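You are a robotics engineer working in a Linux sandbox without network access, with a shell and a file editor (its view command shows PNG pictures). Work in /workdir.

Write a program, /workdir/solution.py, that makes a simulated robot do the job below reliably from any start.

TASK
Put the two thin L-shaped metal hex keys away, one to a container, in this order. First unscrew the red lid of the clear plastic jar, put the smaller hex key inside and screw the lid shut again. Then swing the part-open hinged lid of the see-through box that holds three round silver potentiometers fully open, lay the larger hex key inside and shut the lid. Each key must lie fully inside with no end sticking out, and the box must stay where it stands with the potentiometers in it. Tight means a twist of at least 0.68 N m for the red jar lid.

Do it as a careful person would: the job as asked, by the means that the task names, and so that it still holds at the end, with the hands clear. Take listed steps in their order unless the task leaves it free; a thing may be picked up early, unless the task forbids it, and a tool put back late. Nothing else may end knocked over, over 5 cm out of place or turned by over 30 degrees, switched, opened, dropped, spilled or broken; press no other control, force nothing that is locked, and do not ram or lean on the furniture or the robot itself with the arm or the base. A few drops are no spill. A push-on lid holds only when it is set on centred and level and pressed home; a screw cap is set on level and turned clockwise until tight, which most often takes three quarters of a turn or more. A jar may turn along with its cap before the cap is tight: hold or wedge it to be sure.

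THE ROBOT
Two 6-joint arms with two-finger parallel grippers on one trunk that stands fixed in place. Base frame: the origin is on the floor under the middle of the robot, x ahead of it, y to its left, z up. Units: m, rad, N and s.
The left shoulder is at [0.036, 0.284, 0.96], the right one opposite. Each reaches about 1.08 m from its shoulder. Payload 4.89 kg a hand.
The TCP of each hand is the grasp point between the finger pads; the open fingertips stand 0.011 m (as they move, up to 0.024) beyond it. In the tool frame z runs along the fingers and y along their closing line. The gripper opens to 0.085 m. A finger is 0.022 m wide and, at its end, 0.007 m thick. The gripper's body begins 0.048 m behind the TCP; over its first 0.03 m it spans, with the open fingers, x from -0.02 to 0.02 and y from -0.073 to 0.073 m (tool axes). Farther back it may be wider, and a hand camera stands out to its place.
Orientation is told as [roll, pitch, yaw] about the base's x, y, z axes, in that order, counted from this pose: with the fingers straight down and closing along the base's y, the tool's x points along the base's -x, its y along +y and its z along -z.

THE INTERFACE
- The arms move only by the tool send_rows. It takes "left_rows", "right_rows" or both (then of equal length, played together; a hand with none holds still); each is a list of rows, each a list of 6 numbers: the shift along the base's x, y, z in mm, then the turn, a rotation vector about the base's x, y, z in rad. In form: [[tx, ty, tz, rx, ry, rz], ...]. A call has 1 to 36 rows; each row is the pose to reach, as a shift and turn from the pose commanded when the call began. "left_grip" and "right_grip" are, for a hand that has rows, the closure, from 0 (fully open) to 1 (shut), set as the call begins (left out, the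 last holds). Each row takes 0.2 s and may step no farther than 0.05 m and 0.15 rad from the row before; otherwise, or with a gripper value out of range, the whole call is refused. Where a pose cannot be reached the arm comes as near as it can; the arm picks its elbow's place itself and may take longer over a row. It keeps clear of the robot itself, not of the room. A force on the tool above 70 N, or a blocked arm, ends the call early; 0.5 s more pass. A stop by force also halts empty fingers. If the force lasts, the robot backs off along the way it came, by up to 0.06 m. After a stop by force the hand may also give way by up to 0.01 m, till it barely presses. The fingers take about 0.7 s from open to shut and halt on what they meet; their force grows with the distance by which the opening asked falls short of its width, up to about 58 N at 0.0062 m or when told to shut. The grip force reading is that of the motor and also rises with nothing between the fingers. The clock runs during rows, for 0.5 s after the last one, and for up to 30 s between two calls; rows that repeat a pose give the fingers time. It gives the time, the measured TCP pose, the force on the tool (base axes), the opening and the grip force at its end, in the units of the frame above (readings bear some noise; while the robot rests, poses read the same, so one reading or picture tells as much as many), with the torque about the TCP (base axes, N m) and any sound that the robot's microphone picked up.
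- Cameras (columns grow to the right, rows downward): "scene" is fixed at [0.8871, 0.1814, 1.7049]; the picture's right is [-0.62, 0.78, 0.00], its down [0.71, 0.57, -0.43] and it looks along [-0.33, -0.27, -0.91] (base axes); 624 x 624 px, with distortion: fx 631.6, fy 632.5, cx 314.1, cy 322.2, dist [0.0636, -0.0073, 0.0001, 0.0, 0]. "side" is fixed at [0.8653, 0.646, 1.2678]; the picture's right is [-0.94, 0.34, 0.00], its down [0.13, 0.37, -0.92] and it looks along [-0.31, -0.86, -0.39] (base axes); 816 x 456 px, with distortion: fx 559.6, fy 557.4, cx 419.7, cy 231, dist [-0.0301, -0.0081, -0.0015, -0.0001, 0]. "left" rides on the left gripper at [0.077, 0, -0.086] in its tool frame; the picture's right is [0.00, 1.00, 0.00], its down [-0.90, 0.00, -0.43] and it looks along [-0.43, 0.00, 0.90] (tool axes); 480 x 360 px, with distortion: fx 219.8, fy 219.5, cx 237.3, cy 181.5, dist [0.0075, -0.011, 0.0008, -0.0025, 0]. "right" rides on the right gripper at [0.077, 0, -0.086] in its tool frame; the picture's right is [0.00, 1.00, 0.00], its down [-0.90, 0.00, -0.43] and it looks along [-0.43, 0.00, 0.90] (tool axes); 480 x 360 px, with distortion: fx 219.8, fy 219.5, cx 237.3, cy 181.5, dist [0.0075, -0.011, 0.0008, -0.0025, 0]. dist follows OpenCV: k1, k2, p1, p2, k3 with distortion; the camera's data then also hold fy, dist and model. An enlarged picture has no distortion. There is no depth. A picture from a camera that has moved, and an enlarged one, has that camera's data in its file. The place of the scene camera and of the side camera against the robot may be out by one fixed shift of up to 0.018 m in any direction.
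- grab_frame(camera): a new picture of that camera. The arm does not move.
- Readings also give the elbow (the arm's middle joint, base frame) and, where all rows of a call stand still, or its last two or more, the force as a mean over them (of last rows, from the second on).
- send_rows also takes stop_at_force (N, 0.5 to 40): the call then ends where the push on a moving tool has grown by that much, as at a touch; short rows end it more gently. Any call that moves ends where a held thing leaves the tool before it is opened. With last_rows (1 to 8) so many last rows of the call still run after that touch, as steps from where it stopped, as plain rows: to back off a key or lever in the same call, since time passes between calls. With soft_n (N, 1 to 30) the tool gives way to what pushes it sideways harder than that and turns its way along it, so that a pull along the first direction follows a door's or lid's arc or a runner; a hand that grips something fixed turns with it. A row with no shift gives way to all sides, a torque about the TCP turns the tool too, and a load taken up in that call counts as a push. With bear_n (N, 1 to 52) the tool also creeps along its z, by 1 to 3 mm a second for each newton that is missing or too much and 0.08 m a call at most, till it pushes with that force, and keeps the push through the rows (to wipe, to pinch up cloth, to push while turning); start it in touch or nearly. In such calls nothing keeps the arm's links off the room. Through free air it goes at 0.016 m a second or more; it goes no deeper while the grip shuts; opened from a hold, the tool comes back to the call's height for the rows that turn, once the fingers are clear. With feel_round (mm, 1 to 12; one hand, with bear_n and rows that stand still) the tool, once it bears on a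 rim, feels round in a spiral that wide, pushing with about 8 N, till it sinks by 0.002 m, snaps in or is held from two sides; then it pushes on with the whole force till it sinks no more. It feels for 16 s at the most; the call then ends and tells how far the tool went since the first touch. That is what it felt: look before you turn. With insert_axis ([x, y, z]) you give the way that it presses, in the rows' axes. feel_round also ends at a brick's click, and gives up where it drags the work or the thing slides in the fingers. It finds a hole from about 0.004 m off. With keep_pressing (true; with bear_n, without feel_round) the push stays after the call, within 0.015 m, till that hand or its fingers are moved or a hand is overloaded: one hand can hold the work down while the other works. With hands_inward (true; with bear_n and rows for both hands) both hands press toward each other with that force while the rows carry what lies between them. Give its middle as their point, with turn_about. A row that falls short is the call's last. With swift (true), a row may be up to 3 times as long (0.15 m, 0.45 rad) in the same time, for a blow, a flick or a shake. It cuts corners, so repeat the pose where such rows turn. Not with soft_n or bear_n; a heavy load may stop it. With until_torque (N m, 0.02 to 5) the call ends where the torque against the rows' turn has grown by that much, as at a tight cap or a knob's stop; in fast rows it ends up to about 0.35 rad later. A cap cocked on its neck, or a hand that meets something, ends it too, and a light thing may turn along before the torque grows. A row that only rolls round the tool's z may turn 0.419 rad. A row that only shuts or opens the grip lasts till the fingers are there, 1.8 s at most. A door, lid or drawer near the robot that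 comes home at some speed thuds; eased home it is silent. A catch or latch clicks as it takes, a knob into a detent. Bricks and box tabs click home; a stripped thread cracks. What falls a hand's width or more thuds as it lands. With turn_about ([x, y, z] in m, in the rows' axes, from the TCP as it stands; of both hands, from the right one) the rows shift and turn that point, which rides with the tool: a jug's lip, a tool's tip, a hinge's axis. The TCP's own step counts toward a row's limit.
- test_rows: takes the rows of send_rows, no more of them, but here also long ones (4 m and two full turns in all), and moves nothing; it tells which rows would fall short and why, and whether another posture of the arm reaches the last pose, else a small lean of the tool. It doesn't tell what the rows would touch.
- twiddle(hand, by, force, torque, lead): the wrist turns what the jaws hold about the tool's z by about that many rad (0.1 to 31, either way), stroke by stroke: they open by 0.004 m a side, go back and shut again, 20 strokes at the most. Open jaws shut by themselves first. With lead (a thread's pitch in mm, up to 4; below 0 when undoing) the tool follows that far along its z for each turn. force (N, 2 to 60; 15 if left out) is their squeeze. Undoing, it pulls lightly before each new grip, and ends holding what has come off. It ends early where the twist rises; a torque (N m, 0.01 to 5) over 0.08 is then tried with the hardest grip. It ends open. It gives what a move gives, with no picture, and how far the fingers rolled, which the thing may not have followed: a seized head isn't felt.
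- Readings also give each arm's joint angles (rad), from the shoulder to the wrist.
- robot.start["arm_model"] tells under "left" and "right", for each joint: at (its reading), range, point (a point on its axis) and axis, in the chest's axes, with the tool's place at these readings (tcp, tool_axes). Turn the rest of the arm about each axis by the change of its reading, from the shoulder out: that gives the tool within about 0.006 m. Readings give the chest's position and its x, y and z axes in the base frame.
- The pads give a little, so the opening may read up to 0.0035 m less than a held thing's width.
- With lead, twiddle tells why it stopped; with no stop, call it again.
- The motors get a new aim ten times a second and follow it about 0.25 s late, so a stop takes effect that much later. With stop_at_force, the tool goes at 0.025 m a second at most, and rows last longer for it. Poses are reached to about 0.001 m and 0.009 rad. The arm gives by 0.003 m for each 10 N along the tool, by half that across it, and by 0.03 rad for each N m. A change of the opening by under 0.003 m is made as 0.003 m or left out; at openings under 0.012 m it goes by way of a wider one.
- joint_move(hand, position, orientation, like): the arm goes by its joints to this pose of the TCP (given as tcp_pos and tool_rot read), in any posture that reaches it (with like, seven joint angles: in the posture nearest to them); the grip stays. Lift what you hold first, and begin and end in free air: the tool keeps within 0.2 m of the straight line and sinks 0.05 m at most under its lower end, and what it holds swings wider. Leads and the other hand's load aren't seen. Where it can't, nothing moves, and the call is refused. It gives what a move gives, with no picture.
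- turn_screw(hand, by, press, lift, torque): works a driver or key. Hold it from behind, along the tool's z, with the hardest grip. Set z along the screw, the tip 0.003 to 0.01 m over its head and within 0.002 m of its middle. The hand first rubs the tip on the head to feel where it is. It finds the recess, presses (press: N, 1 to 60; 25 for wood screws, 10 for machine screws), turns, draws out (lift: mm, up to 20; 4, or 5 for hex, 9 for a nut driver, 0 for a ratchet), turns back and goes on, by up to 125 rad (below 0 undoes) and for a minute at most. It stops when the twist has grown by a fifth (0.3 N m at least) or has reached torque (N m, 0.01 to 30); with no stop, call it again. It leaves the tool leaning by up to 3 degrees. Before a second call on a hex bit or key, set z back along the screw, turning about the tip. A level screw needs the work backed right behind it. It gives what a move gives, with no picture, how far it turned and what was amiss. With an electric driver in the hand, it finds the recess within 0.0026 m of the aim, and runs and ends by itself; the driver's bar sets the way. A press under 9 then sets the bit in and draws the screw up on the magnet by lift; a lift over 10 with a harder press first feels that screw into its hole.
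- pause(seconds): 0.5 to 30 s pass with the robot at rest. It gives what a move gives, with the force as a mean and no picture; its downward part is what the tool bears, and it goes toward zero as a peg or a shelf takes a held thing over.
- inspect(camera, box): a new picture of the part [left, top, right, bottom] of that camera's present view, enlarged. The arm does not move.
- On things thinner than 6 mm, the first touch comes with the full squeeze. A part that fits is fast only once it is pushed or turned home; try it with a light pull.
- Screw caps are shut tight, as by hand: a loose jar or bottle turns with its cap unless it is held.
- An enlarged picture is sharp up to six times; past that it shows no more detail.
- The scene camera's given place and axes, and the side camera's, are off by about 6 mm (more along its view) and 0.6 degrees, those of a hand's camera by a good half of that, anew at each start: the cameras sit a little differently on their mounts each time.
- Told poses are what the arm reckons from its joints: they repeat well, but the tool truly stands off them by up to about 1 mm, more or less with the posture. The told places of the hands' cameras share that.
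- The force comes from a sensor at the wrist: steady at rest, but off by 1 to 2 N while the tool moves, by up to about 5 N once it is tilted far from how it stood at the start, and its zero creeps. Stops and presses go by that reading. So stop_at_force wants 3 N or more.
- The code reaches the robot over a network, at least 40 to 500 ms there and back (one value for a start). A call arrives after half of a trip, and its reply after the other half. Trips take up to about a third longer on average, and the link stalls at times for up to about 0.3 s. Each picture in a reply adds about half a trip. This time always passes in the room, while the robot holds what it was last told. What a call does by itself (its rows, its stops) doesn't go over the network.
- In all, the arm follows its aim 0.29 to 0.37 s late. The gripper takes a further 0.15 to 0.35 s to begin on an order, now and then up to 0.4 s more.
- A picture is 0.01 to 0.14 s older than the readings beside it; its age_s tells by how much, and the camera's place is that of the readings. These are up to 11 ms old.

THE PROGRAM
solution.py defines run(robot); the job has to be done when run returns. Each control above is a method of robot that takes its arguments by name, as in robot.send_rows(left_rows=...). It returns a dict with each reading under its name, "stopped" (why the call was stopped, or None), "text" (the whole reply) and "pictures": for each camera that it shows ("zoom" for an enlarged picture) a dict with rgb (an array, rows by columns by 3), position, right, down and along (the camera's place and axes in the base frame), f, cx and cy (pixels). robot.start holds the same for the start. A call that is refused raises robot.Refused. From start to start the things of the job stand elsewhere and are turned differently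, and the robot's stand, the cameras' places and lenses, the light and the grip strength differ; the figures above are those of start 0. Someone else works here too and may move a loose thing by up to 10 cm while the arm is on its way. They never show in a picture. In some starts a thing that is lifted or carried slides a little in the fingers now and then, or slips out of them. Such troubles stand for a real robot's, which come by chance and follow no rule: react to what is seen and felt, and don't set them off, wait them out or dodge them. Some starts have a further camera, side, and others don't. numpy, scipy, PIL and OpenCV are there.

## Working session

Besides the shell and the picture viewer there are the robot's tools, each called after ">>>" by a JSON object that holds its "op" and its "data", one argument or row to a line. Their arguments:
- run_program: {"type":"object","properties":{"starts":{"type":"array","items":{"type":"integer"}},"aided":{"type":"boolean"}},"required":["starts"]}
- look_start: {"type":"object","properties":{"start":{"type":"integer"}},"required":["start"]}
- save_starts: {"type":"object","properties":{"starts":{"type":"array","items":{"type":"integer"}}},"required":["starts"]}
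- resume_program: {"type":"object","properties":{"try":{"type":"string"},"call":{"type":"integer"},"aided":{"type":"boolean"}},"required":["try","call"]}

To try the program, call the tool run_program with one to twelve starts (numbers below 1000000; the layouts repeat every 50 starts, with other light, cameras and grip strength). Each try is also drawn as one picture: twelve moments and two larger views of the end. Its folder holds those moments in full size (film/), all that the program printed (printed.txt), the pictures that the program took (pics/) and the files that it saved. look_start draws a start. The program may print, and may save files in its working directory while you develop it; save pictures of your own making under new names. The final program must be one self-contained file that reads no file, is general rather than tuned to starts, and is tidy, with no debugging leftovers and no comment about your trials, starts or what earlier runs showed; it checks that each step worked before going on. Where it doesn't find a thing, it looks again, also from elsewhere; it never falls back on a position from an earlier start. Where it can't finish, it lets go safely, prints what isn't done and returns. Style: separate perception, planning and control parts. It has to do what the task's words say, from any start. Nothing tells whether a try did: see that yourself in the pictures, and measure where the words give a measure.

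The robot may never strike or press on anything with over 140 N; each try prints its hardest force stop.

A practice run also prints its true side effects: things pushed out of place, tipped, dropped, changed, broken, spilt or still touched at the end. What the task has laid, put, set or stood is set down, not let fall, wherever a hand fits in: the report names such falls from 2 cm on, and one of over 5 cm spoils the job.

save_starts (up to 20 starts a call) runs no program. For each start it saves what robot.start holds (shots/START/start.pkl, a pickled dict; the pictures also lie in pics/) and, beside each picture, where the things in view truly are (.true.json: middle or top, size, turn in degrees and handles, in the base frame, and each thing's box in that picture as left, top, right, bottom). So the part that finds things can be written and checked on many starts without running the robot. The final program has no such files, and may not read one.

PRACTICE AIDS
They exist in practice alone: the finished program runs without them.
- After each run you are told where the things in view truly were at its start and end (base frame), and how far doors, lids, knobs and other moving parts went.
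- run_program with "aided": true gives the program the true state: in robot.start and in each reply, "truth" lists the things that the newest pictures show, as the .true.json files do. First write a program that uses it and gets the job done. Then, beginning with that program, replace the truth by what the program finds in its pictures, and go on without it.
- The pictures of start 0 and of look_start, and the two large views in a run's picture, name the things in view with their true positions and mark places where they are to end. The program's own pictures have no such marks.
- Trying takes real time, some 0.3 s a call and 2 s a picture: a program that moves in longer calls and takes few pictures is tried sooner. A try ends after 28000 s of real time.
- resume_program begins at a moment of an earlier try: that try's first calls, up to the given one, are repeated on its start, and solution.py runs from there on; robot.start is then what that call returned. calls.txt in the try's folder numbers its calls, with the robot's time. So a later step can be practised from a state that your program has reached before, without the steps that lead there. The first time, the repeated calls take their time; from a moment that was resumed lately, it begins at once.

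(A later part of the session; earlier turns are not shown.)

```bash
cd /workdir && wc -l src/*.py dev/*.py && cat src/00_header.py src/10_geometry.py src/15_shapes.py src/20_view.py
```

```text
    17 src/00_header.py
   113 src/10_geometry.py
    96 src/15_shapes.py
    78 src/20_view.py
    81 src/21_survey.py
    77 src/22_ground.py
    66 src/23_keys.py
    41 src/24_jar.py
    95 src/25_box.py
    90 src/26_sights.py
    66 src/30_chain.py
   166 src/31_routes.py
    61 src/32_layout.py
   154 src/33_keyplans.py
    92 src/34_lidplans.py
   120 src/40_control.py
    45 src/41_mover.py
   111 src/42_skills.py
   107 src/50_lookout.py
   264 src/60_job.py
    12 dev/build.py
    43 dev/d1.py
    35 dev/e1.py
    35 dev/e2.py
    41 dev/e3.py
    57 dev/e4.py
    37 dev/e5.py
    43 dev/e6.py
    45 dev/exp1.py
    43 dev/exp2.py
     7 dev/exp3.py
    17 dev/gr.py
    24 dev/inhand.py
    18 dev/inlid.py
    13 dev/k1.py
    16 dev/layouts.py
   109 dev/lib.py
    89 dev/mock.py
     1 dev/mockx.py
    14 dev/mont.py
    59 dev/off.py
    45 dev/rec.py
    13 dev/rect.py
    14 dev/slips.py
    15 dev/t_chain.py
    32 dev/tr.py
    24 dev/world.py
  2841 total
"""Puts the small hex key into the screw jar and the large one into the hinged parts box.

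Perception turns pictures into places, planning turns places into poses of the hands, control moves
the robot, and the job at the end strings the steps together and checks each of them.
All measures are in m, rad and N, and in the base frame unless told otherwise.
"""
import functools
import itertools
import math
from math import radians
from typing import NamedTuple

import cv2
import numpy as np
from scipy import ndimage, optimize, sparse, spatial, stats
from scipy.spatial.transform import Rotation

# ======================================================================================
# Geometry
# ======================================================================================

UP = np.array([0.0, 0.0, 1.0])
TOOL_DOWN = np.diag([-1.0, 1.0, -1.0])


class Trouble(Exception):
    """A step did not work out; the caller may look again and retry."""


class Pose(NamedTuple):
    """A place p and axes R (as columns). Both may have leading dimensions, to hold many poses."""
    p: np.ndarray
    R: np.ndarray

    def apply(self, points):
        points = np.asarray(points, float)
        if self.p.ndim == 1:
            return points @ self.R.T + self.p
        return points @ self.R.swapaxes(-1, -2) + self.p[..., None, :]

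    def local(self, points):
        return (np.asarray(points) - self.p) @ self.R

    def times(self, other):
        return Pose(self.p + (self.R @ other.p[..., None])[..., 0], self.R @ other.R)

    def inverse(self):
        return Pose(-self.R.T @ self.p, self.R.T)

    def shifted(self, by):
        return Pose(self.p + by, self.R)

    def backed(self, distance):
        return Pose(self.p - distance * self.R[..., 2], self.R)

    def pick(self, index):
        return Pose(self.p[index], self.R[index])


def stack(poses):
    return Pose(np.array([pose.p for pose in poses]), np.array([pose.R for pose in poses]))


def turn(vector):
    return cv2.Rodrigues(np.asarray(vector, float))[0]


def turn_vector(R):
    return Rotation.from_matrix(R).as_rotvec()


def about_z(angle):
    return turn([0, 0, angle])


def heading(angle):
    return np.stack([np.cos(angle), np.sin(angle), np.zeros_like(angle, float)], -1)


def bearing(vector):
    return np.arctan2(vector[..., 1], vector[..., 0])


def wrap(angle):
    return (angle + math.pi) % math.tau - math.pi


def dot(a, b):
    return (a * b).sum(-1)


def length(vector):
    return np.linalg.norm(vector, axis=-1)


def lift(xy, z):
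    """Points of the plane, put at height z."""
    xy = np.asarray(xy, float)[..., :2]
    return np.concatenate([xy, np.broadcast_to(z, xy.shape[:-1])[..., None]], -1)


def apart(a, b):
    """Horizontal distance."""
    return length(np.asarray(a)[..., :2] - np.asarray(b)[..., :2])


def circle(centre, radius, count=48):
    return centre + radius * heading(np.arange(count) * math.tau / count)


def along_line(corners, step):
    """Points at most a step apart along a chain of straight pieces."""
    corners = np.asarray(corners, float)
    pieces = [np.linspace(a, b, math.ceil(length(b - a) / step), endpoint=False)
              for a, b in zip(corners[:-1], corners[1:])]
    return np.vstack(pieces + [corners[-1:]])


def between(a, b, step, angle_step=0.1):
    """The poses of the straight way from a (left out) to b."""
    shift, rotation = b.p - a.p, turn_vector(b.R @ a.R.T)
    count = max(1, math.ceil(max(length(shift) / step, length(rotation) / angle_step)))
    return [Pose(a.p + shift * t, turn(rotation * t) @ a.R) for t in np.arange(1, count + 1) / count]


def hand_axes(yaw, lean=0.0, toward=None):
    """Tool axes: fingers down and turned by yaw, then leant so that they point toward a heading."""
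    toward = yaw if toward is None else toward
    return turn(-lean * heading(toward + math.pi / 2)) @ about_z(yaw) @ TOOL_DOWN

# ======================================================================================
# Shapes of the gripper and of the things of the job
# ======================================================================================

FULL_OPENING = 0.085
PAD_HALF_WIDTH, PAD_THICKNESS = 0.011, 0.0068
CAMERA_IN_TOOL = np.array([0.077, 0.0, -0.086])


def fingertip(opening):
    """How far the fingertips stand beyond the TCP."""
    return math.sqrt(0.0575 ** 2 - (opening / 2 - 0.0057) ** 2) - 0.033


def finger_points(opening, side):
    """The skin of one finger with its links, in the tool frame."""
    y, z = opening / 2, fingertip(opening)
    outline = along_line([(y, z - 0.037), (y, z), (y + PAD_THICKNESS, z), (y + PAD_THICKNESS, z - 0.007),
                          (y + 0.013, z - 0.007), (y + 0.013, z - 0.035), (y + 0.031, z - 0.045),
                          (y + 0.031, z - 0.052), (0.074, -0.06), (0.074, -0.095), (0.037, -0.1)], 0.008)
    half_width = np.interp(z - outline[:, 1], [0.033, 0.043, 0.08], [PAD_HALF_WIDTH, 0.014, 0.02])
    return np.vstack([np.column_stack([share * half_width, side * outline[:, 0], outline[:, 1]])
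                      for share in (-1, -0.33, 0.33, 1)])


def hand_points(opening):
    """The skin of the whole hand with its camera, in the tool frame."""
    camera = along_line([(0.037, -0.122), (0.073, -0.117), (0.097, -0.103), (0.088, -0.082), (0.064, -0.096)], 0.012)
    socket = along_line([(-0.03, -0.082), (-0.053, -0.082), (-0.053, -0.119)], 0.012)
    sides = [np.insert(np.vstack([camera, socket]), 1, y, axis=1) for y in (-0.015, 0.0, 0.015)]
    housing = [circle(z * UP, radius, 14) for z, radius in ((-0.048, 0.02), (-0.1, 0.039), (-0.125, 0.039))]
    return np.vstack([finger_points(opening, -1), finger_points(opening, 1), *sides, *housing])


def hand_silhouette(opening):
    """Convex pieces of the hand that hide part of its own camera's picture, in the tool frame."""
    fingers = [finger_points(opening, side) for side in (-1, 1)]
    tips = [points[points[:, 2] > fingertip(opening) - 0.04] for points in fingers]
    roots = np.vstack([points[points[:, 2] < fingertip(opening) - 0.03] for points in fingers])
    return [np.vstack([part + 0.003 * shift for shift in circle(0 * UP, 1, 4)]) for part in (*tips, roots)]


JAR_RADIUS, JAR_HEIGHT, JAR_FLOOR, NECK_RADIUS = 0.040, 0.086, 0.004, 0.031
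RING_RADIUS, RING_HEIGHT = 0.036, 0.069
LID_RADIUS, LID_HEIGHT, SHUT_JAR_HEIGHT = 0.0365, 0.018, 0.089

# The box's frame stands on the bench under its middle; x points to the hinge, y runs along the hinge.
BOX_HALF = np.array([0.031, 0.0525])
BOX_HEIGHT, BOX_WALL = 0.036, 0.002
HINGE = np.array([0.031, 0.0, 0.037])
FLAP_LENGTH, FLAP_TAB, TAB_HALF, FLAP_OPEN = 0.062, 0.006, 0.012, radians(120)
POT_PITCH, POT_OFFSET, POT_RADIUS, POT_HEIGHT = 0.0313, 0.003, 0.012, 0.016
SHAFT_RADIUS, SHAFT_HEIGHT = 0.004, 0.032


class KeySize(NamedTuple):
    name: str
    long: float
    short: float
    thick: float


SMALL_KEY = KeySize('small hex key', 0.0385, 0.0205, 0.003)
LARGE_KEY = KeySize('large hex key', 0.058, 0.0265, 0.004)
KEY_BEND = radians(85)


class Key(NamedTuple):
    """A hex key. Its frame sits in the bend, x along the long arm; the short arm is on that side (+1 or -1) of y."""
    size: KeySize
    side: int
    pose: Pose

    def skeleton(self, step=0.004):
        """The middle line in the key's own frame, from the long arm's end to the short arm's."""
        return along_line([(self.size.long, 0, 0), (0, 0, 0), self.size.short * heading(self.side * KEY_BEND)], step)

    def line(self):
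        return self.pose.apply(self.skeleton())

    @property
    def middle(self):
        return self.line().mean(0)


class Box(NamedTuple):
    """The parts box, the angle of its hinged lid (the flap) and the feet of the potentiometers in its frame."""
    pose: Pose
    angle: float
    pots: np.ndarray


def flap_point(angle, radius):
    """The point of the flap's middle line at that distance from the hinge, in the box's frame."""
    return HINGE + radius * np.array([-math.cos(angle), 0.0, math.sin(angle)])

# ======================================================================================
# Perception: cameras
# ======================================================================================

class View:
    """A picture and its camera. The correction is the camera's true pose in its told frame."""

    def __init__(self, camera, picture, correction, hand=()):
        self.camera, self.rgb = camera, picture['rgb']
        self.told = Pose(np.array(picture['position'], float),
                         np.column_stack([picture['right'], picture['down'], picture['along']]))
        self.correction = correction
        self.focal = np.array([picture['f'], picture.get('fy') or picture['f']])
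        self.centre = np.array([picture['cx'], picture['cy']])
        self.distortion = picture.get('dist')
        self.size = np.array(self.rgb.shape[1::-1])
        self.open = np.ones(self.rgb.shape[:2], np.uint8)
        for part in hand:
            outline = cv2.convexHull(self.pixels(self.pose.local(part)).astype(np.int32))
            cv2.fillConvexPoly(self.open, outline, 0)

    @property
    def pose(self):
        return self.told.times(self.correction)

    def pixels(self, local):
        """Where points of the camera's own frame show in the picture."""
        flat = np.clip(local[..., :2] / np.maximum(local[..., 2:], 1e-3), -1.6, 1.6)
        if self.distortion is not None:
            k1, k2, p1, p2, k3 = self.distortion
            x, y, rr = flat[..., :1], flat[..., 1:], dot(flat, flat)[..., None]
            flat = flat * (1 + rr * (k1 + rr * (k2 + rr * k3)) + 2 * (p1 * y + p2 * x)) + rr * np.array([p2, p1])
        return flat * self.focal + self.centre

    def project(self, points):
        return self.pixels(self.pose.local(points))

    def rays(self, pixels):
        """Directions through pixels, in the base frame."""
        flat = (np.asarray(pixels, float) - self.centre) / self.focal
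        for _ in range(4):
            flat = flat + (pixels - self.pixels(lift(flat, 1.0))) / self.focal
        return lift(flat, 1.0) @ self.pose.R.T

    def locate(self, pixels, height):
        """Where the rays through pixels meet a level plane."""
        rays, origin = self.rays(pixels), self.pose.p
        return origin + rays * ((height - origin[2]) / rays[..., 2:])

    def sample(self, points, image=None):
        """The picture's colours at a table of points, and which of these points it shows."""
        where = self.project(points).astype(np.float32)
        values = cv2.remap(np.float32(self.rgb if image is None else image), where, None, cv2.INTER_LINEAR,
                           borderMode=cv2.BORDER_REPLICATE)
        return values, cv2.remap(self.open, where, None, cv2.INTER_NEAREST) > 0


class Sheet:
    """A level grid of square cells: rows run along x, columns along y."""

    def __init__(self, low, high, cell):
        self.low, self.cell = np.asarray(low, float)[:2], cell
        self.shape = tuple(np.round((np.asarray(high)[:2] - self.low) / cell).astype(int) + 1)

    @classmethod
    def around(cls, centre, reach, cell):
        return cls(centre[:2] - reach, centre[:2] + reach, cell)

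    def points(self, height):
        return lift(self.place(np.stack(np.indices(self.shape), -1)), height)

    def place(self, index):
        return self.low + np.asarray(index) * self.cell

    def index(self, points):
        index = np.rint((np.asarray(points)[..., :2] - self.low) / self.cell).astype(int)
        return tuple(np.clip(index[..., axis], 0, self.shape[axis] - 1) for axis in (0, 1))
```

```bash
cd /workdir && cat src/21_survey.py src/22_ground.py src/23_keys.py
```

```text
# ======================================================================================
# Perception: the bench, and where the cameras truly sit
# ======================================================================================

WORK_AREA = (0.45, -0.6), (1.25, 0.55)


def grain(view, sheet, height):
    """The fine pattern of a level plane as the view shows it, and where it shows it."""
    colours, shown = view.sample(sheet.points(height))
    grey = np.log(colours.mean(-1) + 10)
    shown = cv2.erode(np.uint8(shown), np.ones((7, 7))) > 0
    return np.tanh(40 * (cv2.GaussianBlur(grey, (0, 0), 0.8) - cv2.GaussianBlur(grey, (0, 0), 2.5))) * shown, shown


def guess_bench_height(first, second):
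    """The height of the level plane on which two views agree best."""
    sheet = Sheet(*WORK_AREA, 0.004)
    heights = np.arange(0.6, min(first.pose.p[2], second.pose.p[2]) - 0.15, 0.005)
    agreement = [np.mean(np.sign(grain(first, sheet, z)[0] * grain(second, sheet, z)[0])) for z in heights]
    return heights[np.argmax(agreement)]


def peak(scores):
    """The highest place of a table of scores, finer than its cells; None if it lies on the border."""
    row, column = np.unravel_index(scores.argmax(), scores.shape)
    if not (0 < row < scores.shape[0] - 1 and 0 < column < scores.shape[1] - 1):
        return None
    lines = np.array([scores[row - 1:row + 2, column], scores[row, column - 1:column + 2]])
    return [row, column] + (lines[:, 0] - lines[:, 2]) / (2 * (lines @ [1, -2, 1]) - 1e-9)


def matching_pixels(view, reference, height, search):
    """Pixels of two views that show the same patches of the bench."""
    sheet, half = Sheet(*WORK_AREA, 0.0015), 16
    (pattern, shown), (known, _) = grain(view, sheet, height), grain(reference, sheet, height)
    wide, pairs = half + round(search / sheet.cell), []
    for row, column in itertools.product(*(range(wide, size - wide, 20) for size in sheet.shape)):
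        patch = np.s_[row - half:row + half + 1, column - half:column + half + 1]
        if shown[patch].all():
            scores = cv2.matchTemplate(known[row - wide:row + wide + 1, column - wide:column + wide + 1],
                                       pattern[patch], cv2.TM_CCOEFF_NORMED)
            best = peak(scores)
            if best is not None and scores.max() > 0.55 and (scores > scores.max() - 0.15).sum() < 20:
                pairs.append([(row, column), (row, column) + best - (wide - half)])
    points = lift(sheet.place(np.reshape(pairs, (-1, 2, 2))), height)
    return view.project(points[:, 0]), reference.project(points[:, 1])


def calibrate(views, reference, height):
    """Corrects the cameras so that all views agree on the bench; gives the corrections and its height.

    The unknowns are each camera's shift and turn on its mount, and a small drift of each arm's reckoning.
    """
    cameras = sorted({view.camera for view in views}) + [reference.camera]
    spread = np.repeat([[0.003, 0.006, 0.0007]] * (len(cameras) - 1) + [[0.02, 0.015, 0.0]], 3, axis=1)

    def adopt(values):
        errors = dict(zip(cameras, values[1:].reshape(spread.shape) * spread))
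        corrections = {camera: Pose(error[:3], turn(error[3:6])) for camera, error in errors.items()}
        for view in (*views, reference):
            view.correction = corrections[view.camera]
        return corrections, height + 0.01 * values[0], [errors[view.camera][6:] for view in views]

    def gaps(values, matches):
        _, bench, drifts = adopt(values)
        return 1000 * np.vstack([(view.locate(own, bench - drift[2]) + drift - reference.locate(known, bench))[:, :2]
                                 for view, drift, (own, known) in zip(views, drifts, matches)])

    values = np.zeros(1 + spread.size)
    for search, tolerance in ((0.05, 2.0), (0.009, 0.7)):
        bench = adopt(values)[1]
        matches = [matching_pixels(view, reference, bench, search) for view in views]
        if sum(len(own) for own, _ in matches) < 40:
            raise Trouble('the cameras show too little of the bench in common')
        for _ in range(6):
            weights = 0.5 / np.hypot(1, length(gaps(values, matches)) / tolerance)[:, None]
            values = optimize.least_squares(lambda trial: np.r_[(weights * gaps(trial, matches)).ravel(), trial[1:]],
                                            values, method='lm').x
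    return adopt(values)[:2]

def disc(radius):
    reach = math.ceil(radius)
    return np.uint8(np.hypot(*np.ogrid[-reach:reach + 1, -reach:reach + 1]) <= radius + 0.3)


class Stereo:
    """The surface that two views taken side by side along y show, by its parallax against the bench."""

    def __init__(self, pair, height):
        first, second = sorted(pair, key=lambda view: view.pose.p[1])
        self.eye, self.height = first.pose.p, height
        self.sheet = Sheet(np.array(WORK_AREA[0]) - (0, 0.35), np.array(WORK_AREA[1]) + 0.3, 0.002)
        self.plane, pictures, masks = self.sheet.points(height), [], []
        for view in (first, second):
            colours, shown = view.sample(self.plane, cv2.GaussianBlur(np.float32(view.rgb), (0, 0), 0.6))
            shown = cv2.morphologyEx(np.uint8(shown), cv2.MORPH_OPEN, disc(20))
            pictures.append(np.uint8(15.9 * np.sqrt(colours)) * shown[..., None])
            masks.append(cv2.erode(shown, disc(4)) > 0)
        matcher = cv2.StereoSGBM_create(minDisparity=-6, numDisparities=48, blockSize=5, P1=600, P2=2400,
                                        disp12MaxDiff=1, uniquenessRatio=10, speckleWindowSize=60, speckleRange=1,
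                                        mode=cv2.STEREO_SGBM_MODE_HH)
        parallax = cv2.medianBlur(matcher.compute(*pictures), 5) / 16 * self.sheet.cell
        partner = self.sheet.index(self.plane - parallax[..., None] * (0, 1, 0))
        self.valid = (parallax > -6 * self.sheet.cell) & masks[0] & masks[1][partner]
        share = parallax / (second.pose.p[1] - self.eye[1] + parallax)
        self.points = self.plane + (self.eye - self.plane) * share[..., None]

    def sees_through(self, points):
        """Which points hang in what this pair shows to be free air."""
        surface = cv2.dilate(np.where(self.valid, self.points[..., 2], np.inf), disc(3))
        behind = self.eye + (points - self.eye) * (self.height - self.eye[2]) / (points[:, 2:] - self.eye[2])
        return surface[self.sheet.index(behind)] < points[:, 2] - 0.025


class Ground:
    """The bench: its height, where it is bare, and how high the things that are no part of the job stand on it."""

    def __init__(self, pairs, height):
        self.height, self.sheet = height, Sheet(*WORK_AREA, 0.004)
        stereos = [Stereo(pair, height) for pair in pairs]
        points = np.vstack([stereo.points[stereo.valid] for stereo in stereos])
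        backdrop = np.vstack([stereo.plane[stereo.valid] for stereo in stereos])
        inside = ((points[:, :2] > WORK_AREA[0]) & (points[:, :2] < WORK_AREA[1])).all(1)
        level = self._density(points[inside & (abs(points[:, 2] - height) < 0.006)])
        patches = ndimage.label(cv2.morphologyEx(np.uint8(level > 1.5), cv2.MORPH_OPEN, disc(4)))[0]
        self.bare = patches == 1 + np.bincount(patches[patches > 0] - 1, minlength=1).argmax()
        if self.bare.sum() * self.sheet.cell ** 2 < 0.05:
            raise Trouble('no bench to be seen')
        front = self.sheet.place(np.column_stack([self.bare.argmax(0), range(self.sheet.shape[1])]))[self.bare.any(0)]
        self._front_edge = stats.siegelslopes(*front.T)
        points = points[inside & (points[:, 2] > height + 0.012) & (self.inset(backdrop) > 0.01)]
        points = points[~np.any([stereo.sees_through(points) for stereo in stereos], 0)]
        self.tops = np.zeros(self.sheet.shape, np.float32)
        np.maximum.at(self.tops, self.sheet.index(points), points[:, 2])
        self.tops = cv2.morphologyEx(self.tops * (self._density(points) > 1), cv2.MORPH_CLOSE, disc(2))
        self._drop_specks()

    def _density(self, points):
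        counts = np.zeros(self.sheet.shape)
        np.add.at(counts, self.sheet.index(points), 1)
        return ndimage.uniform_filter(counts, 3)

    def inset(self, points):
        """How far points lie behind the bench's front edge."""
        return points[..., 0] - np.polyval(self._front_edge, points[..., 1])

    def strike(self, centre, radius):
        """Takes a thing of the job off the map, as it has a model of its own."""
        self.tops[apart(self.sheet.points(0), centre) < radius] = 0
        self._drop_specks()

    def _drop_specks(self):
        patches = ndimage.label(self.tops > 0)[0]
        self.tops[np.bincount(patches.ravel())[patches] < 25] = 0

    def clutter(self, margin):
        return cv2.dilate(self.tops, disc(margin / self.sheet.cell))
# ======================================================================================
# Perception: the hex keys
# ======================================================================================

def stroke(image, *pieces):
    """For every cell the weighted sum of the image's means along pieces (weight, offset, offset) next to it."""
    reach = math.ceil(max(length(end) for _, *ends in pieces for end in ends))
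    padded = cv2.copyMakeBorder(image, reach, reach, reach, reach, cv2.BORDER_CONSTANT)
    total = np.zeros_like(image)
    for weight, start, end in pieces:
        spots = np.rint(np.linspace(start[:2], end[:2], min(8, 1 + round(length(end - start))))).astype(int) + reach
        for row, column in spots:
            cv2.scaleAdd(padded[row:row + len(image), column:column + image.shape[1]], weight / len(spots), total, total)
    return total


def key_scores(view, sheet, height, angles):
    """For each size, side and angle (in degrees): how well a key with its bend in each cell fits the picture.

    A key is made of thin straight bars that stand out from a ground which is alike on both of their sides.
    """
    colours, shown = view.sample(sheet.points(height))
    usual = np.log(cv2.medianBlur(np.uint8(colours), 2 * round(0.008 / sheet.cell) + 1) + np.float32(20))
    colours = np.log(colours + 20)
    contrast, smooth = (colours - usual)[..., 0] * shown, cv2.GaussianBlur(colours, (0, 0), 0.001 / sheet.cell)

    @functools.cache
    def bars(degrees):
        along, across = (heading(radians(angle)) / sheet.cell for angle in (degrees, degrees + 90))
        lines = abs(stroke(contrast, (1, -0.002 * along, 0.002 * along)))
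        core = stroke(lines, (1, -0.0018 * across, 0.0018 * across))
        flanks = stroke(lines, (0.5, 0.0045 * across, 0.0065 * across), (0.5, -0.0045 * across, -0.0065 * across))
        step = abs(stroke(smooth, (1, 0.006 * across, 0.007 * across), (-1, -0.006 * across, -0.007 * across)))
        return np.clip((core - flanks) / (core + 0.15), 0, 1) / (1 + (step.sum(-1) / 0.9) ** 4)

    def arm(degrees, reach):
        way, evidence = heading(radians(degrees)) / sheet.cell, bars(degrees % 180)
        inner = stroke(evidence, (1, 0.005 * way, 0.6 * reach * way), (-0.5, -0.005 * way, -0.011 * way))
        outer = stroke(evidence, (1, 0.6 * reach * way, (reach - 0.001) * way),
                       (-0.5, (reach + 0.001) * way, (reach + 0.007) * way))
        return both(inner, outer)

    def both(first, second):
        return (first + second) / 4 + np.minimum(first, second) / 2

    for size, degrees in itertools.product((SMALL_KEY, LARGE_KEY), angles):
        long = arm(degrees, size.long)
        for side in (1, -1):
            short = arm(degrees + side * round(math.degrees(KEY_BEND)), size.short)
            yield (size, side, degrees), both(long, short) * (size.long / SMALL_KEY.long) ** 0.35


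def find_keys(view, sheet, height, allowed=True, angles=range(0, 360, 5), least=0.2):
    """(score, key) for all that looks like a key lying level at that height, the best first."""
    best, which, kinds = np.zeros(sheet.shape, np.float32), np.zeros(sheet.shape, int), []
    for kind, scores in key_scores(view, sheet, height, angles):
        which[scores > best], best = len(kinds), np.maximum(best, scores)
        kinds.append(kind)
    best, found = best * allowed, []
    peaks = np.argwhere((best > least) & (best == ndimage.maximum_filter(best, round(0.008 / sheet.cell))))
    for index in sorted(map(tuple, peaks), key=lambda index: -best[index]):
        size, side, degrees = kinds[which[index]]
        key = Key(size, side, Pose(lift(sheet.place(index), height), about_z(radians(degrees))))
        if all(np.mean(spatial.distance.cdist(key.line(), other.line()).min(1) < 0.004) < 0.2 for _, other in found):
            found.append((best[index], key))
    return found
```

```bash
cd /workdir && cat src/24_jar.py src/25_box.py src/26_sights.py src/30_chain.py
```

```text
# ======================================================================================
# Perception: the jar and its lid
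# ======================================================================================

def redness(colours):
    """From 0 for wood, orange and grey to 1 for red and pink."""
    red, green, blue = np.moveaxis(colours, -1, 0)
    return np.clip(((red - green - 1.5 * np.maximum(green - blue, 0)) / (red + 30) - 0.06) / 0.14, 0, 1)


def around(image, radius):
    """For every cell the image's mean on a circle about it."""
    return stroke(image, *((1 / 24, spot, spot) for spot in circle(0 * UP, radius, 24)))


def find_red_round(view, sheet, height, filled):
    """(score, centre) for the best match to the lid (filled) or to the ring under the open jar's neck."""
    colours, shown = view.sample(sheet.points(height))
    red = redness(colours) * shown
    middle = around(red, RING_RADIUS / 2 / sheet.cell)
    scores = (around(cv2.dilate(red, disc(0.002 / sheet.cell)), (RING_RADIUS - 0.002) / sheet.cell)
              - around(red, (RING_RADIUS + 0.005) / sheet.cell) - (1 - middle if filled else middle))
    scores = cv2.GaussianBlur(scores, (0, 0), 0.001 / sheet.cell)
    return scores.max(), lift(sheet.place(np.unravel_index(scores.argmax(), scores.shape)), height)


def fit_red_edge(view, centre):
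    """The exact centre and the radius of the outer edge of the lid or ring; the sides that show are left out."""
    ways, radii = circle(0 * UP, 1, 90), RING_RADIUS + np.arange(-0.007, 0.007, 0.0002)
    for _ in range(2):
        colours, shown = view.sample(centre + radii[:, None] * ways[:, None])
        shade = ndimage.gaussian_filter1d((colours[..., 0] - colours[..., 1]) / (colours[..., 0] + 30), 1.5, order=1)
        edge = shade.argmin(1)
        good = shown.all(1) & (redness(colours).max(1) > 0.5) & (ways @ (view.pose.p - centre) < RING_RADIUS - 0.003)
        if good.sum() < 30:
            return None
        points = (centre + radii[edge, None] * ways)[good]
        fit = optimize.least_squares(lambda values: apart(points, values) - values[2], [*centre[:2], RING_RADIUS],
                                     loss='cauchy', f_scale=0.0004, x_scale=0.001)
        centre = lift(fit.x, centre[2])
    return (centre, fit.x[2]) if np.median(abs(fit.fun)) < 0.0006 else None
# ======================================================================================
# Perception: the parts box
# ======================================================================================

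def pot_scores(view, sheet, bench):
    """For every cell: does the round edge of a potentiometer's top run about it?"""
    colours, shown = view.sample(sheet.points(bench + POT_HEIGHT))
    logs = cv2.GaussianBlur(np.log(colours + 20), (0, 0), 0.0005 / sheet.cell)
    slopes = np.stack(np.gradient(logs, axis=(0, 1)), -1) * (0.001 / sheet.cell * shown[..., None, None])
    scores = 0
    for way in circle(0 * UP, 1, 24):
        outward, sideways = (abs(slopes @ np.float32(axis[:2])).max(-1) for axis in (way, np.cross(way, UP)))
        spot = way * POT_RADIUS / sheet.cell
        scores += stroke((outward - sideways) / (outward + sideways + 0.04), (1 / 24, spot, spot))
    return scores


def find_pot_row(view, sheet, bench):
    """(score, pose) for the best row of three potentiometers; it runs along the pose's y."""
    scores = cv2.dilate(pot_scores(view, sheet, bench), disc(0.0012 / sheet.cell))
    best = -np.inf, None
    for yaw in np.radians(np.arange(-90, 90, 3)):
        step = heading(yaw + math.pi / 2) * POT_PITCH / sheet.cell
        three = np.array([scores, stroke(scores, (1, step, step)), stroke(scores, (1, -step, -step))])
        row = (three.min(0) + three.mean(0)) / 2
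        if row.max() > best[0]:
            best = row.max(), Pose(lift(sheet.place(np.unravel_index(row.argmax(), row.shape)), bench), about_z(yaw))
    return best


def box_faces(angle):
    """(tint, corners in the box's frame) of its floor, the two skins of its walls, its flap and the flap's tab."""
    faces = []
    for inset in (0.0, BOX_WALL):
        floor = lift((BOX_HALF - inset) * np.array([(-1, -1), (1, -1), (1, 1), (-1, 1)]), inset)
        faces += [(0.25, floor)] + [(0.5, np.vstack([ends, lift(ends[::-1], BOX_HEIGHT)]))
                                    for ends in np.stack([floor, np.roll(floor, 1, 0)], 1)]
    for near, far, half in ((0, FLAP_LENGTH, BOX_HALF[1]), (FLAP_LENGTH - 0.002, FLAP_LENGTH + FLAP_TAB, TAB_HALF)):
        faces.append((1.0, np.array([flap_point(angle, radius) + (0, side * half, 0)
                                     for radius, side in ((near, -1), (near, 1), (far, 1), (far, -1))])))
    return faces


class Tint:
    """The faint green that each layer of the box's plastic adds to a picture."""
    SURROUND, BORDER = (71, 71), (35, 35)

    def __init__(self, view, ground):
        self.view, self.scale = view, 200 / view.size.min()
        backdrop = view.locate(np.stack(np.indices(view.open.shape)[::-1], -1), ground.height + 0.01)
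        usable = np.float32((view.open > 0) & (view.rgb.max(-1) < 250) & (view.rgb.min(-1) > 20)
                            & (ground.clutter(0.004)[ground.sheet.index(backdrop)] == 0))
        colours, self.weight = (cv2.resize(image, None, fx=self.scale, fy=self.scale, interpolation=cv2.INTER_AREA)
                                for image in (np.float32(view.rgb), usable))
        green = np.log(colours + 5) @ np.float32([-0.59, 1, -0.41])
        green -= np.median(green)
        self.weight = self.weight ** 4 / (1 + ((green - 0.02) / 0.05) ** 8)
        self.detail = self._detail(green)

    def _detail(self, image):
        usual = cv2.blur(image * self.weight, self.SURROUND) / (cv2.blur(self.weight, self.SURROUND) + 1e-3)
        return (image - usual) * self.weight

    def likeness(self, pose, angle):
        """How well a box that stands so explains the picture, up to 1."""
        layers = np.zeros(self.weight.shape, np.float32)
        for tint, face in box_faces(angle):
            corners = np.int32(16 * ((self.view.project(pose.apply(face)) + 0.5) * self.scale - 0.5))
            layers += cv2.fillConvexPoly(np.zeros(layers.shape, np.uint8), corners, 255 * tint, cv2.LINE_AA, 4)
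        near = cv2.blur(layers, self.BORDER) > 1
        model, seen = self._detail(layers)[near], self.detail[near]
        return float(model @ seen / (length(model) * length(seen) + 1e-9))


def fit_box(view, row, ground):
    """(likeness, box) out of a close view and the pose of its row of potentiometers."""
    tint = Tint(view, ground)

    def placed(values):
        """Shift in mm, turn and flap angle in degrees."""
        return row.times(Pose(lift(values / 1000, 0.0), about_z(radians(values[2])))), radians(values[3])

    def misfit(values):
        return -tint.likeness(*placed(values))

    places = [(-1000 * POT_OFFSET, 0, 0), (1000 * POT_OFFSET, 0, 180)]
    for _ in range(2):
        guess = min((np.r_[place, angle] for place in places for angle in np.arange(0, 125, 2.5)), key=misfit)
        simplex = guess + np.vstack([np.zeros(4), np.diag([1.5, 1.5, 1.5, 3])])
        fit = optimize.minimize(misfit, guess, method='Nelder-Mead',
                                options={'initial_simplex': simplex, 'xatol': 0.1, 'fatol': 1e-3})
        places = [fit.x[:3]]
    pose, angle = placed(fit.x)
    pots = pose.local(row.apply(np.outer([-1, 0, 1], [0, POT_PITCH, 0])))
    return -fit.fun, Box(pose, np.clip(angle, 0, FLAP_OPEN), pots)
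# ======================================================================================
# Perception: what to look for
#
# A sight spots its thing roughly in a wide view, as a list of (score, place on the bench), and
# measures it in a close view, which gives None if it isn't there.
# ======================================================================================

class Round(NamedTuple):
    """The top of the lid (filled), or the ring of the open jar."""
    centre: np.ndarray
    filled: bool


class RoundSight(NamedTuple):
    name: str
    forms: tuple
    reach, distance = 0.065, 0.13

    @property
    def height(self):
        return np.mean([height for height, _ in self.forms])

    def spot(self, view, sheet, layout):
        bench = layout.ground.height
        found = [find_red_round(view, sheet, bench + height, filled) for height, filled in self.forms]
        return [(score, lift(centre, bench)) for score, centre in found if score > 0.3]

    def measure(self, view, place, layout):
        for height, filled in self.forms:
            score, centre = find_red_round(view, Sheet.around(place, self.reach, 0.001), place[2] + height, filled)
            edge = fit_red_edge(view, centre) if score > 0.4 else None
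            if edge is not None:
                scale = (LID_RADIUS if filled else RING_RADIUS) / edge[1]
                by_size = view.pose.p + scale * (edge[0] - view.pose.p)
                if abs(by_size[2] - centre[2]) < 0.02:
                    return Round(by_size if filled and by_size[2] > centre[2] + 0.006 else edge[0], filled)
        return None


class BoxSight:
    name, height, reach, distance = 'parts box', 0.03, 0.11, 0.13

    def spot(self, view, sheet, layout):
        score, row = find_pot_row(view, sheet, layout.ground.height)
        return [(score, row.p)] if score > 0.15 else []

    def measure(self, view, place, layout):
        score, row = find_pot_row(view, Sheet.around(place, 0.06, 0.0005), place[2])
        likeness, box = fit_box(view, row, layout.ground) if score > 0.25 else (0, None)
        return box if likeness > 0.3 else None


class KeySight(NamedTuple):
    size: KeySize
    height, reach, distance = 0.002, 0.06, 0.11

    @property
    def name(self):
        return self.size.name

    def _keys(self, view, sheet, layout, **options):
        level = layout.ground.height + self.size.thick / 2
        return find_keys(view, sheet, level, layout.open_bench(sheet.points(level)), **options)

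    def in_jar(self, view, foot):
        """Does the view show the key on the floor of the jar?"""
        sheet, level = Sheet.around(foot, JAR_RADIUS + 0.015, 0.0006), foot[2] + JAR_FLOOR + self.size.thick / 2
        found = find_keys(view, sheet, level, apart(sheet.points(level), foot) < JAR_RADIUS)
        print('in jar', [(round(float(score), 2), key.size.name[0]) for score, key in found[:3]])
        return any(key.size == self.size and apart(key.line(), foot).max() < JAR_RADIUS for _, key in found)

    def spot(self, view, sheet, layout):
        return [(score - 0.15 * (key.size != self.size), lift(key.middle, layout.ground.height))
                for score, key in self._keys(view, sheet, layout, least=0.25)]

    def measure(self, view, place, layout):
        found = [key for _, key in self._keys(view, Sheet.around(place, self.reach, 0.0006), layout, least=0.3)
                 if key.size == self.size and apart(key.middle, place) < self.reach - 0.035]
        if not found:
            return None
        degrees = round(math.degrees(bearing(found[0].pose.R[:, 0])))
        finer = self._keys(view, Sheet.around(found[0].middle, self.reach, 0.0005), layout,
                           angles=range(degrees - 4, degrees + 5))
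        return next((key for _, key in finer if key.size == self.size and apart(key.pose.p, found[0].pose.p) < 0.003),
                    found[0])


JAR = RoundSight('jar', ((SHUT_JAR_HEIGHT, True), (RING_HEIGHT, False)))
LOOSE_LID = RoundSight('jar lid', ((LID_HEIGHT, True),))
BOX = BoxSight()
# ======================================================================================
# Planning: reach, clearance and routes
# ======================================================================================

class Chain:
    """Kinematics of one arm in closed form.

    Its angles are pan, three pitches, wrist swing and roll. The wrist is either in its usual posture
    or flipped, which keeps it high when the fingers point sideways.
    """
    LEAST_BEND, MOST_ROLL = 0.3, 2.95

    def __init__(self, model, chest):
        real = [index for index, axis in enumerate(model['axis']) if length(axis) > 0]
        points, axes = np.array(model['point'])[real] + chest, np.array(model['axis'])[real]
        tool = Pose(np.array(model['tcp']) + chest, np.array(model['tool_axes']).T)
        self.base = points[0]
        self.upper, self.fore = (length(np.cross(points[i + 1] - points[i], axes[1])) for i in (1, 2))
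        self.offset = dot(points[4] - points[0], axes[1])
        self.link = abs(dot(points[5] - points[4], axes[4]))
        self.hand = length(np.cross(tool.p - points[4], axes[4]))
        self._real, self._readings, self._angles = real, np.array(model['at']), self.solve(tool)[0]
        self._signs = np.sign(dot(axes, [UP, *[axes[1]] * 3, heading(self._angles[0]), tool.R[:, 2]]))

    def solve(self, pose, flipped=False):
        """The angles for a pose, and whether they are within reach."""
        fingers = pose.R[..., 2]
        wrist = pose.p - self.hand * fingers - self.base
        pan = bearing(wrist) - np.arcsin(np.clip(self.offset / apart(wrist, 0 * UP), -1, 1))
        ahead, aside = heading(pan), heading(pan + math.pi / 2)
        link = np.cross(fingers, aside) * (-1 if flipped else 1)
        link /= length(link)[..., None]
        out, high = dot(wrist - self.link * link, ahead), (wrist - self.link * link)[..., 2]
        bend = np.arccos(np.clip((out ** 2 + high ** 2 - self.upper ** 2 - self.fore ** 2)
                                 / (2 * self.upper * self.fore), -1, 1))
        pitch = np.arctan2(out, high) - np.arctan2(self.fore * np.sin(bend), self.upper + self.fore * np.cos(bend))
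        nod = np.arctan2(dot(link, ahead), link[..., 2]) % math.tau - pitch - bend
        swing = np.arcsin(dot(fingers, aside))
        roll = np.arctan2(-dot(pose.R[..., 0], np.cross(fingers, link)), -dot(pose.R[..., 0], link))
        angles = np.stack([pan, pitch, bend, nod, math.pi - swing if flipped else swing, roll], -1)
        return angles, (bend > self.LEAST_BEND) & (abs(roll) < self.MOST_ROLL) & (abs(swing) < 1.1)

    def place(self, angles):
        """The tool's poses for rows of angles, and the centres of balls that cover the arm."""
        pan, pitch, bend, nod, swing, roll = (angles[..., [i]] for i in range(6))
        ahead, aside = heading(pan[..., 0]), heading(pan[..., 0] + math.pi / 2)
        upper, fore, link = (np.sin(a) * ahead + np.cos(a) * UP for a in (pitch, pitch + bend, pitch + bend + nod))
        fingers = np.cos(swing) * np.cross(aside, link) + np.sin(swing) * aside
        x_axis = -np.cos(roll) * link - np.sin(roll) * np.cross(fingers, link)
        elbow = self.base + self.upper * upper
        fore_end = elbow + self.fore * fore
        wrist = fore_end + self.offset * aside + self.link * link
        balls = [elbow + share * self.fore * fore for share in (0, 0.25, 0.5, 0.75, 1)]
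        balls += [fore_end + share * self.offset * aside for share in (0.5, 1)]
        balls += [wrist + share * self.link * link for share in (-1.3, -0.5)]
        balls += [wrist + depth * fingers for depth in (-0.03, 0.02, 0.07)]
        tool = Pose(wrist + self.hand * fingers, np.stack([x_axis, np.cross(fingers, x_axis), fingers], -1))
        return tool, np.stack(balls, -2)

    def readings(self, angles):
        """The robot's own joint readings for these angles."""
        readings = self._readings.copy()
        readings[self._real] += self._signs * (angles - self._angles)
        readings[-2:] = wrap(readings[-2:])
        return readings
```

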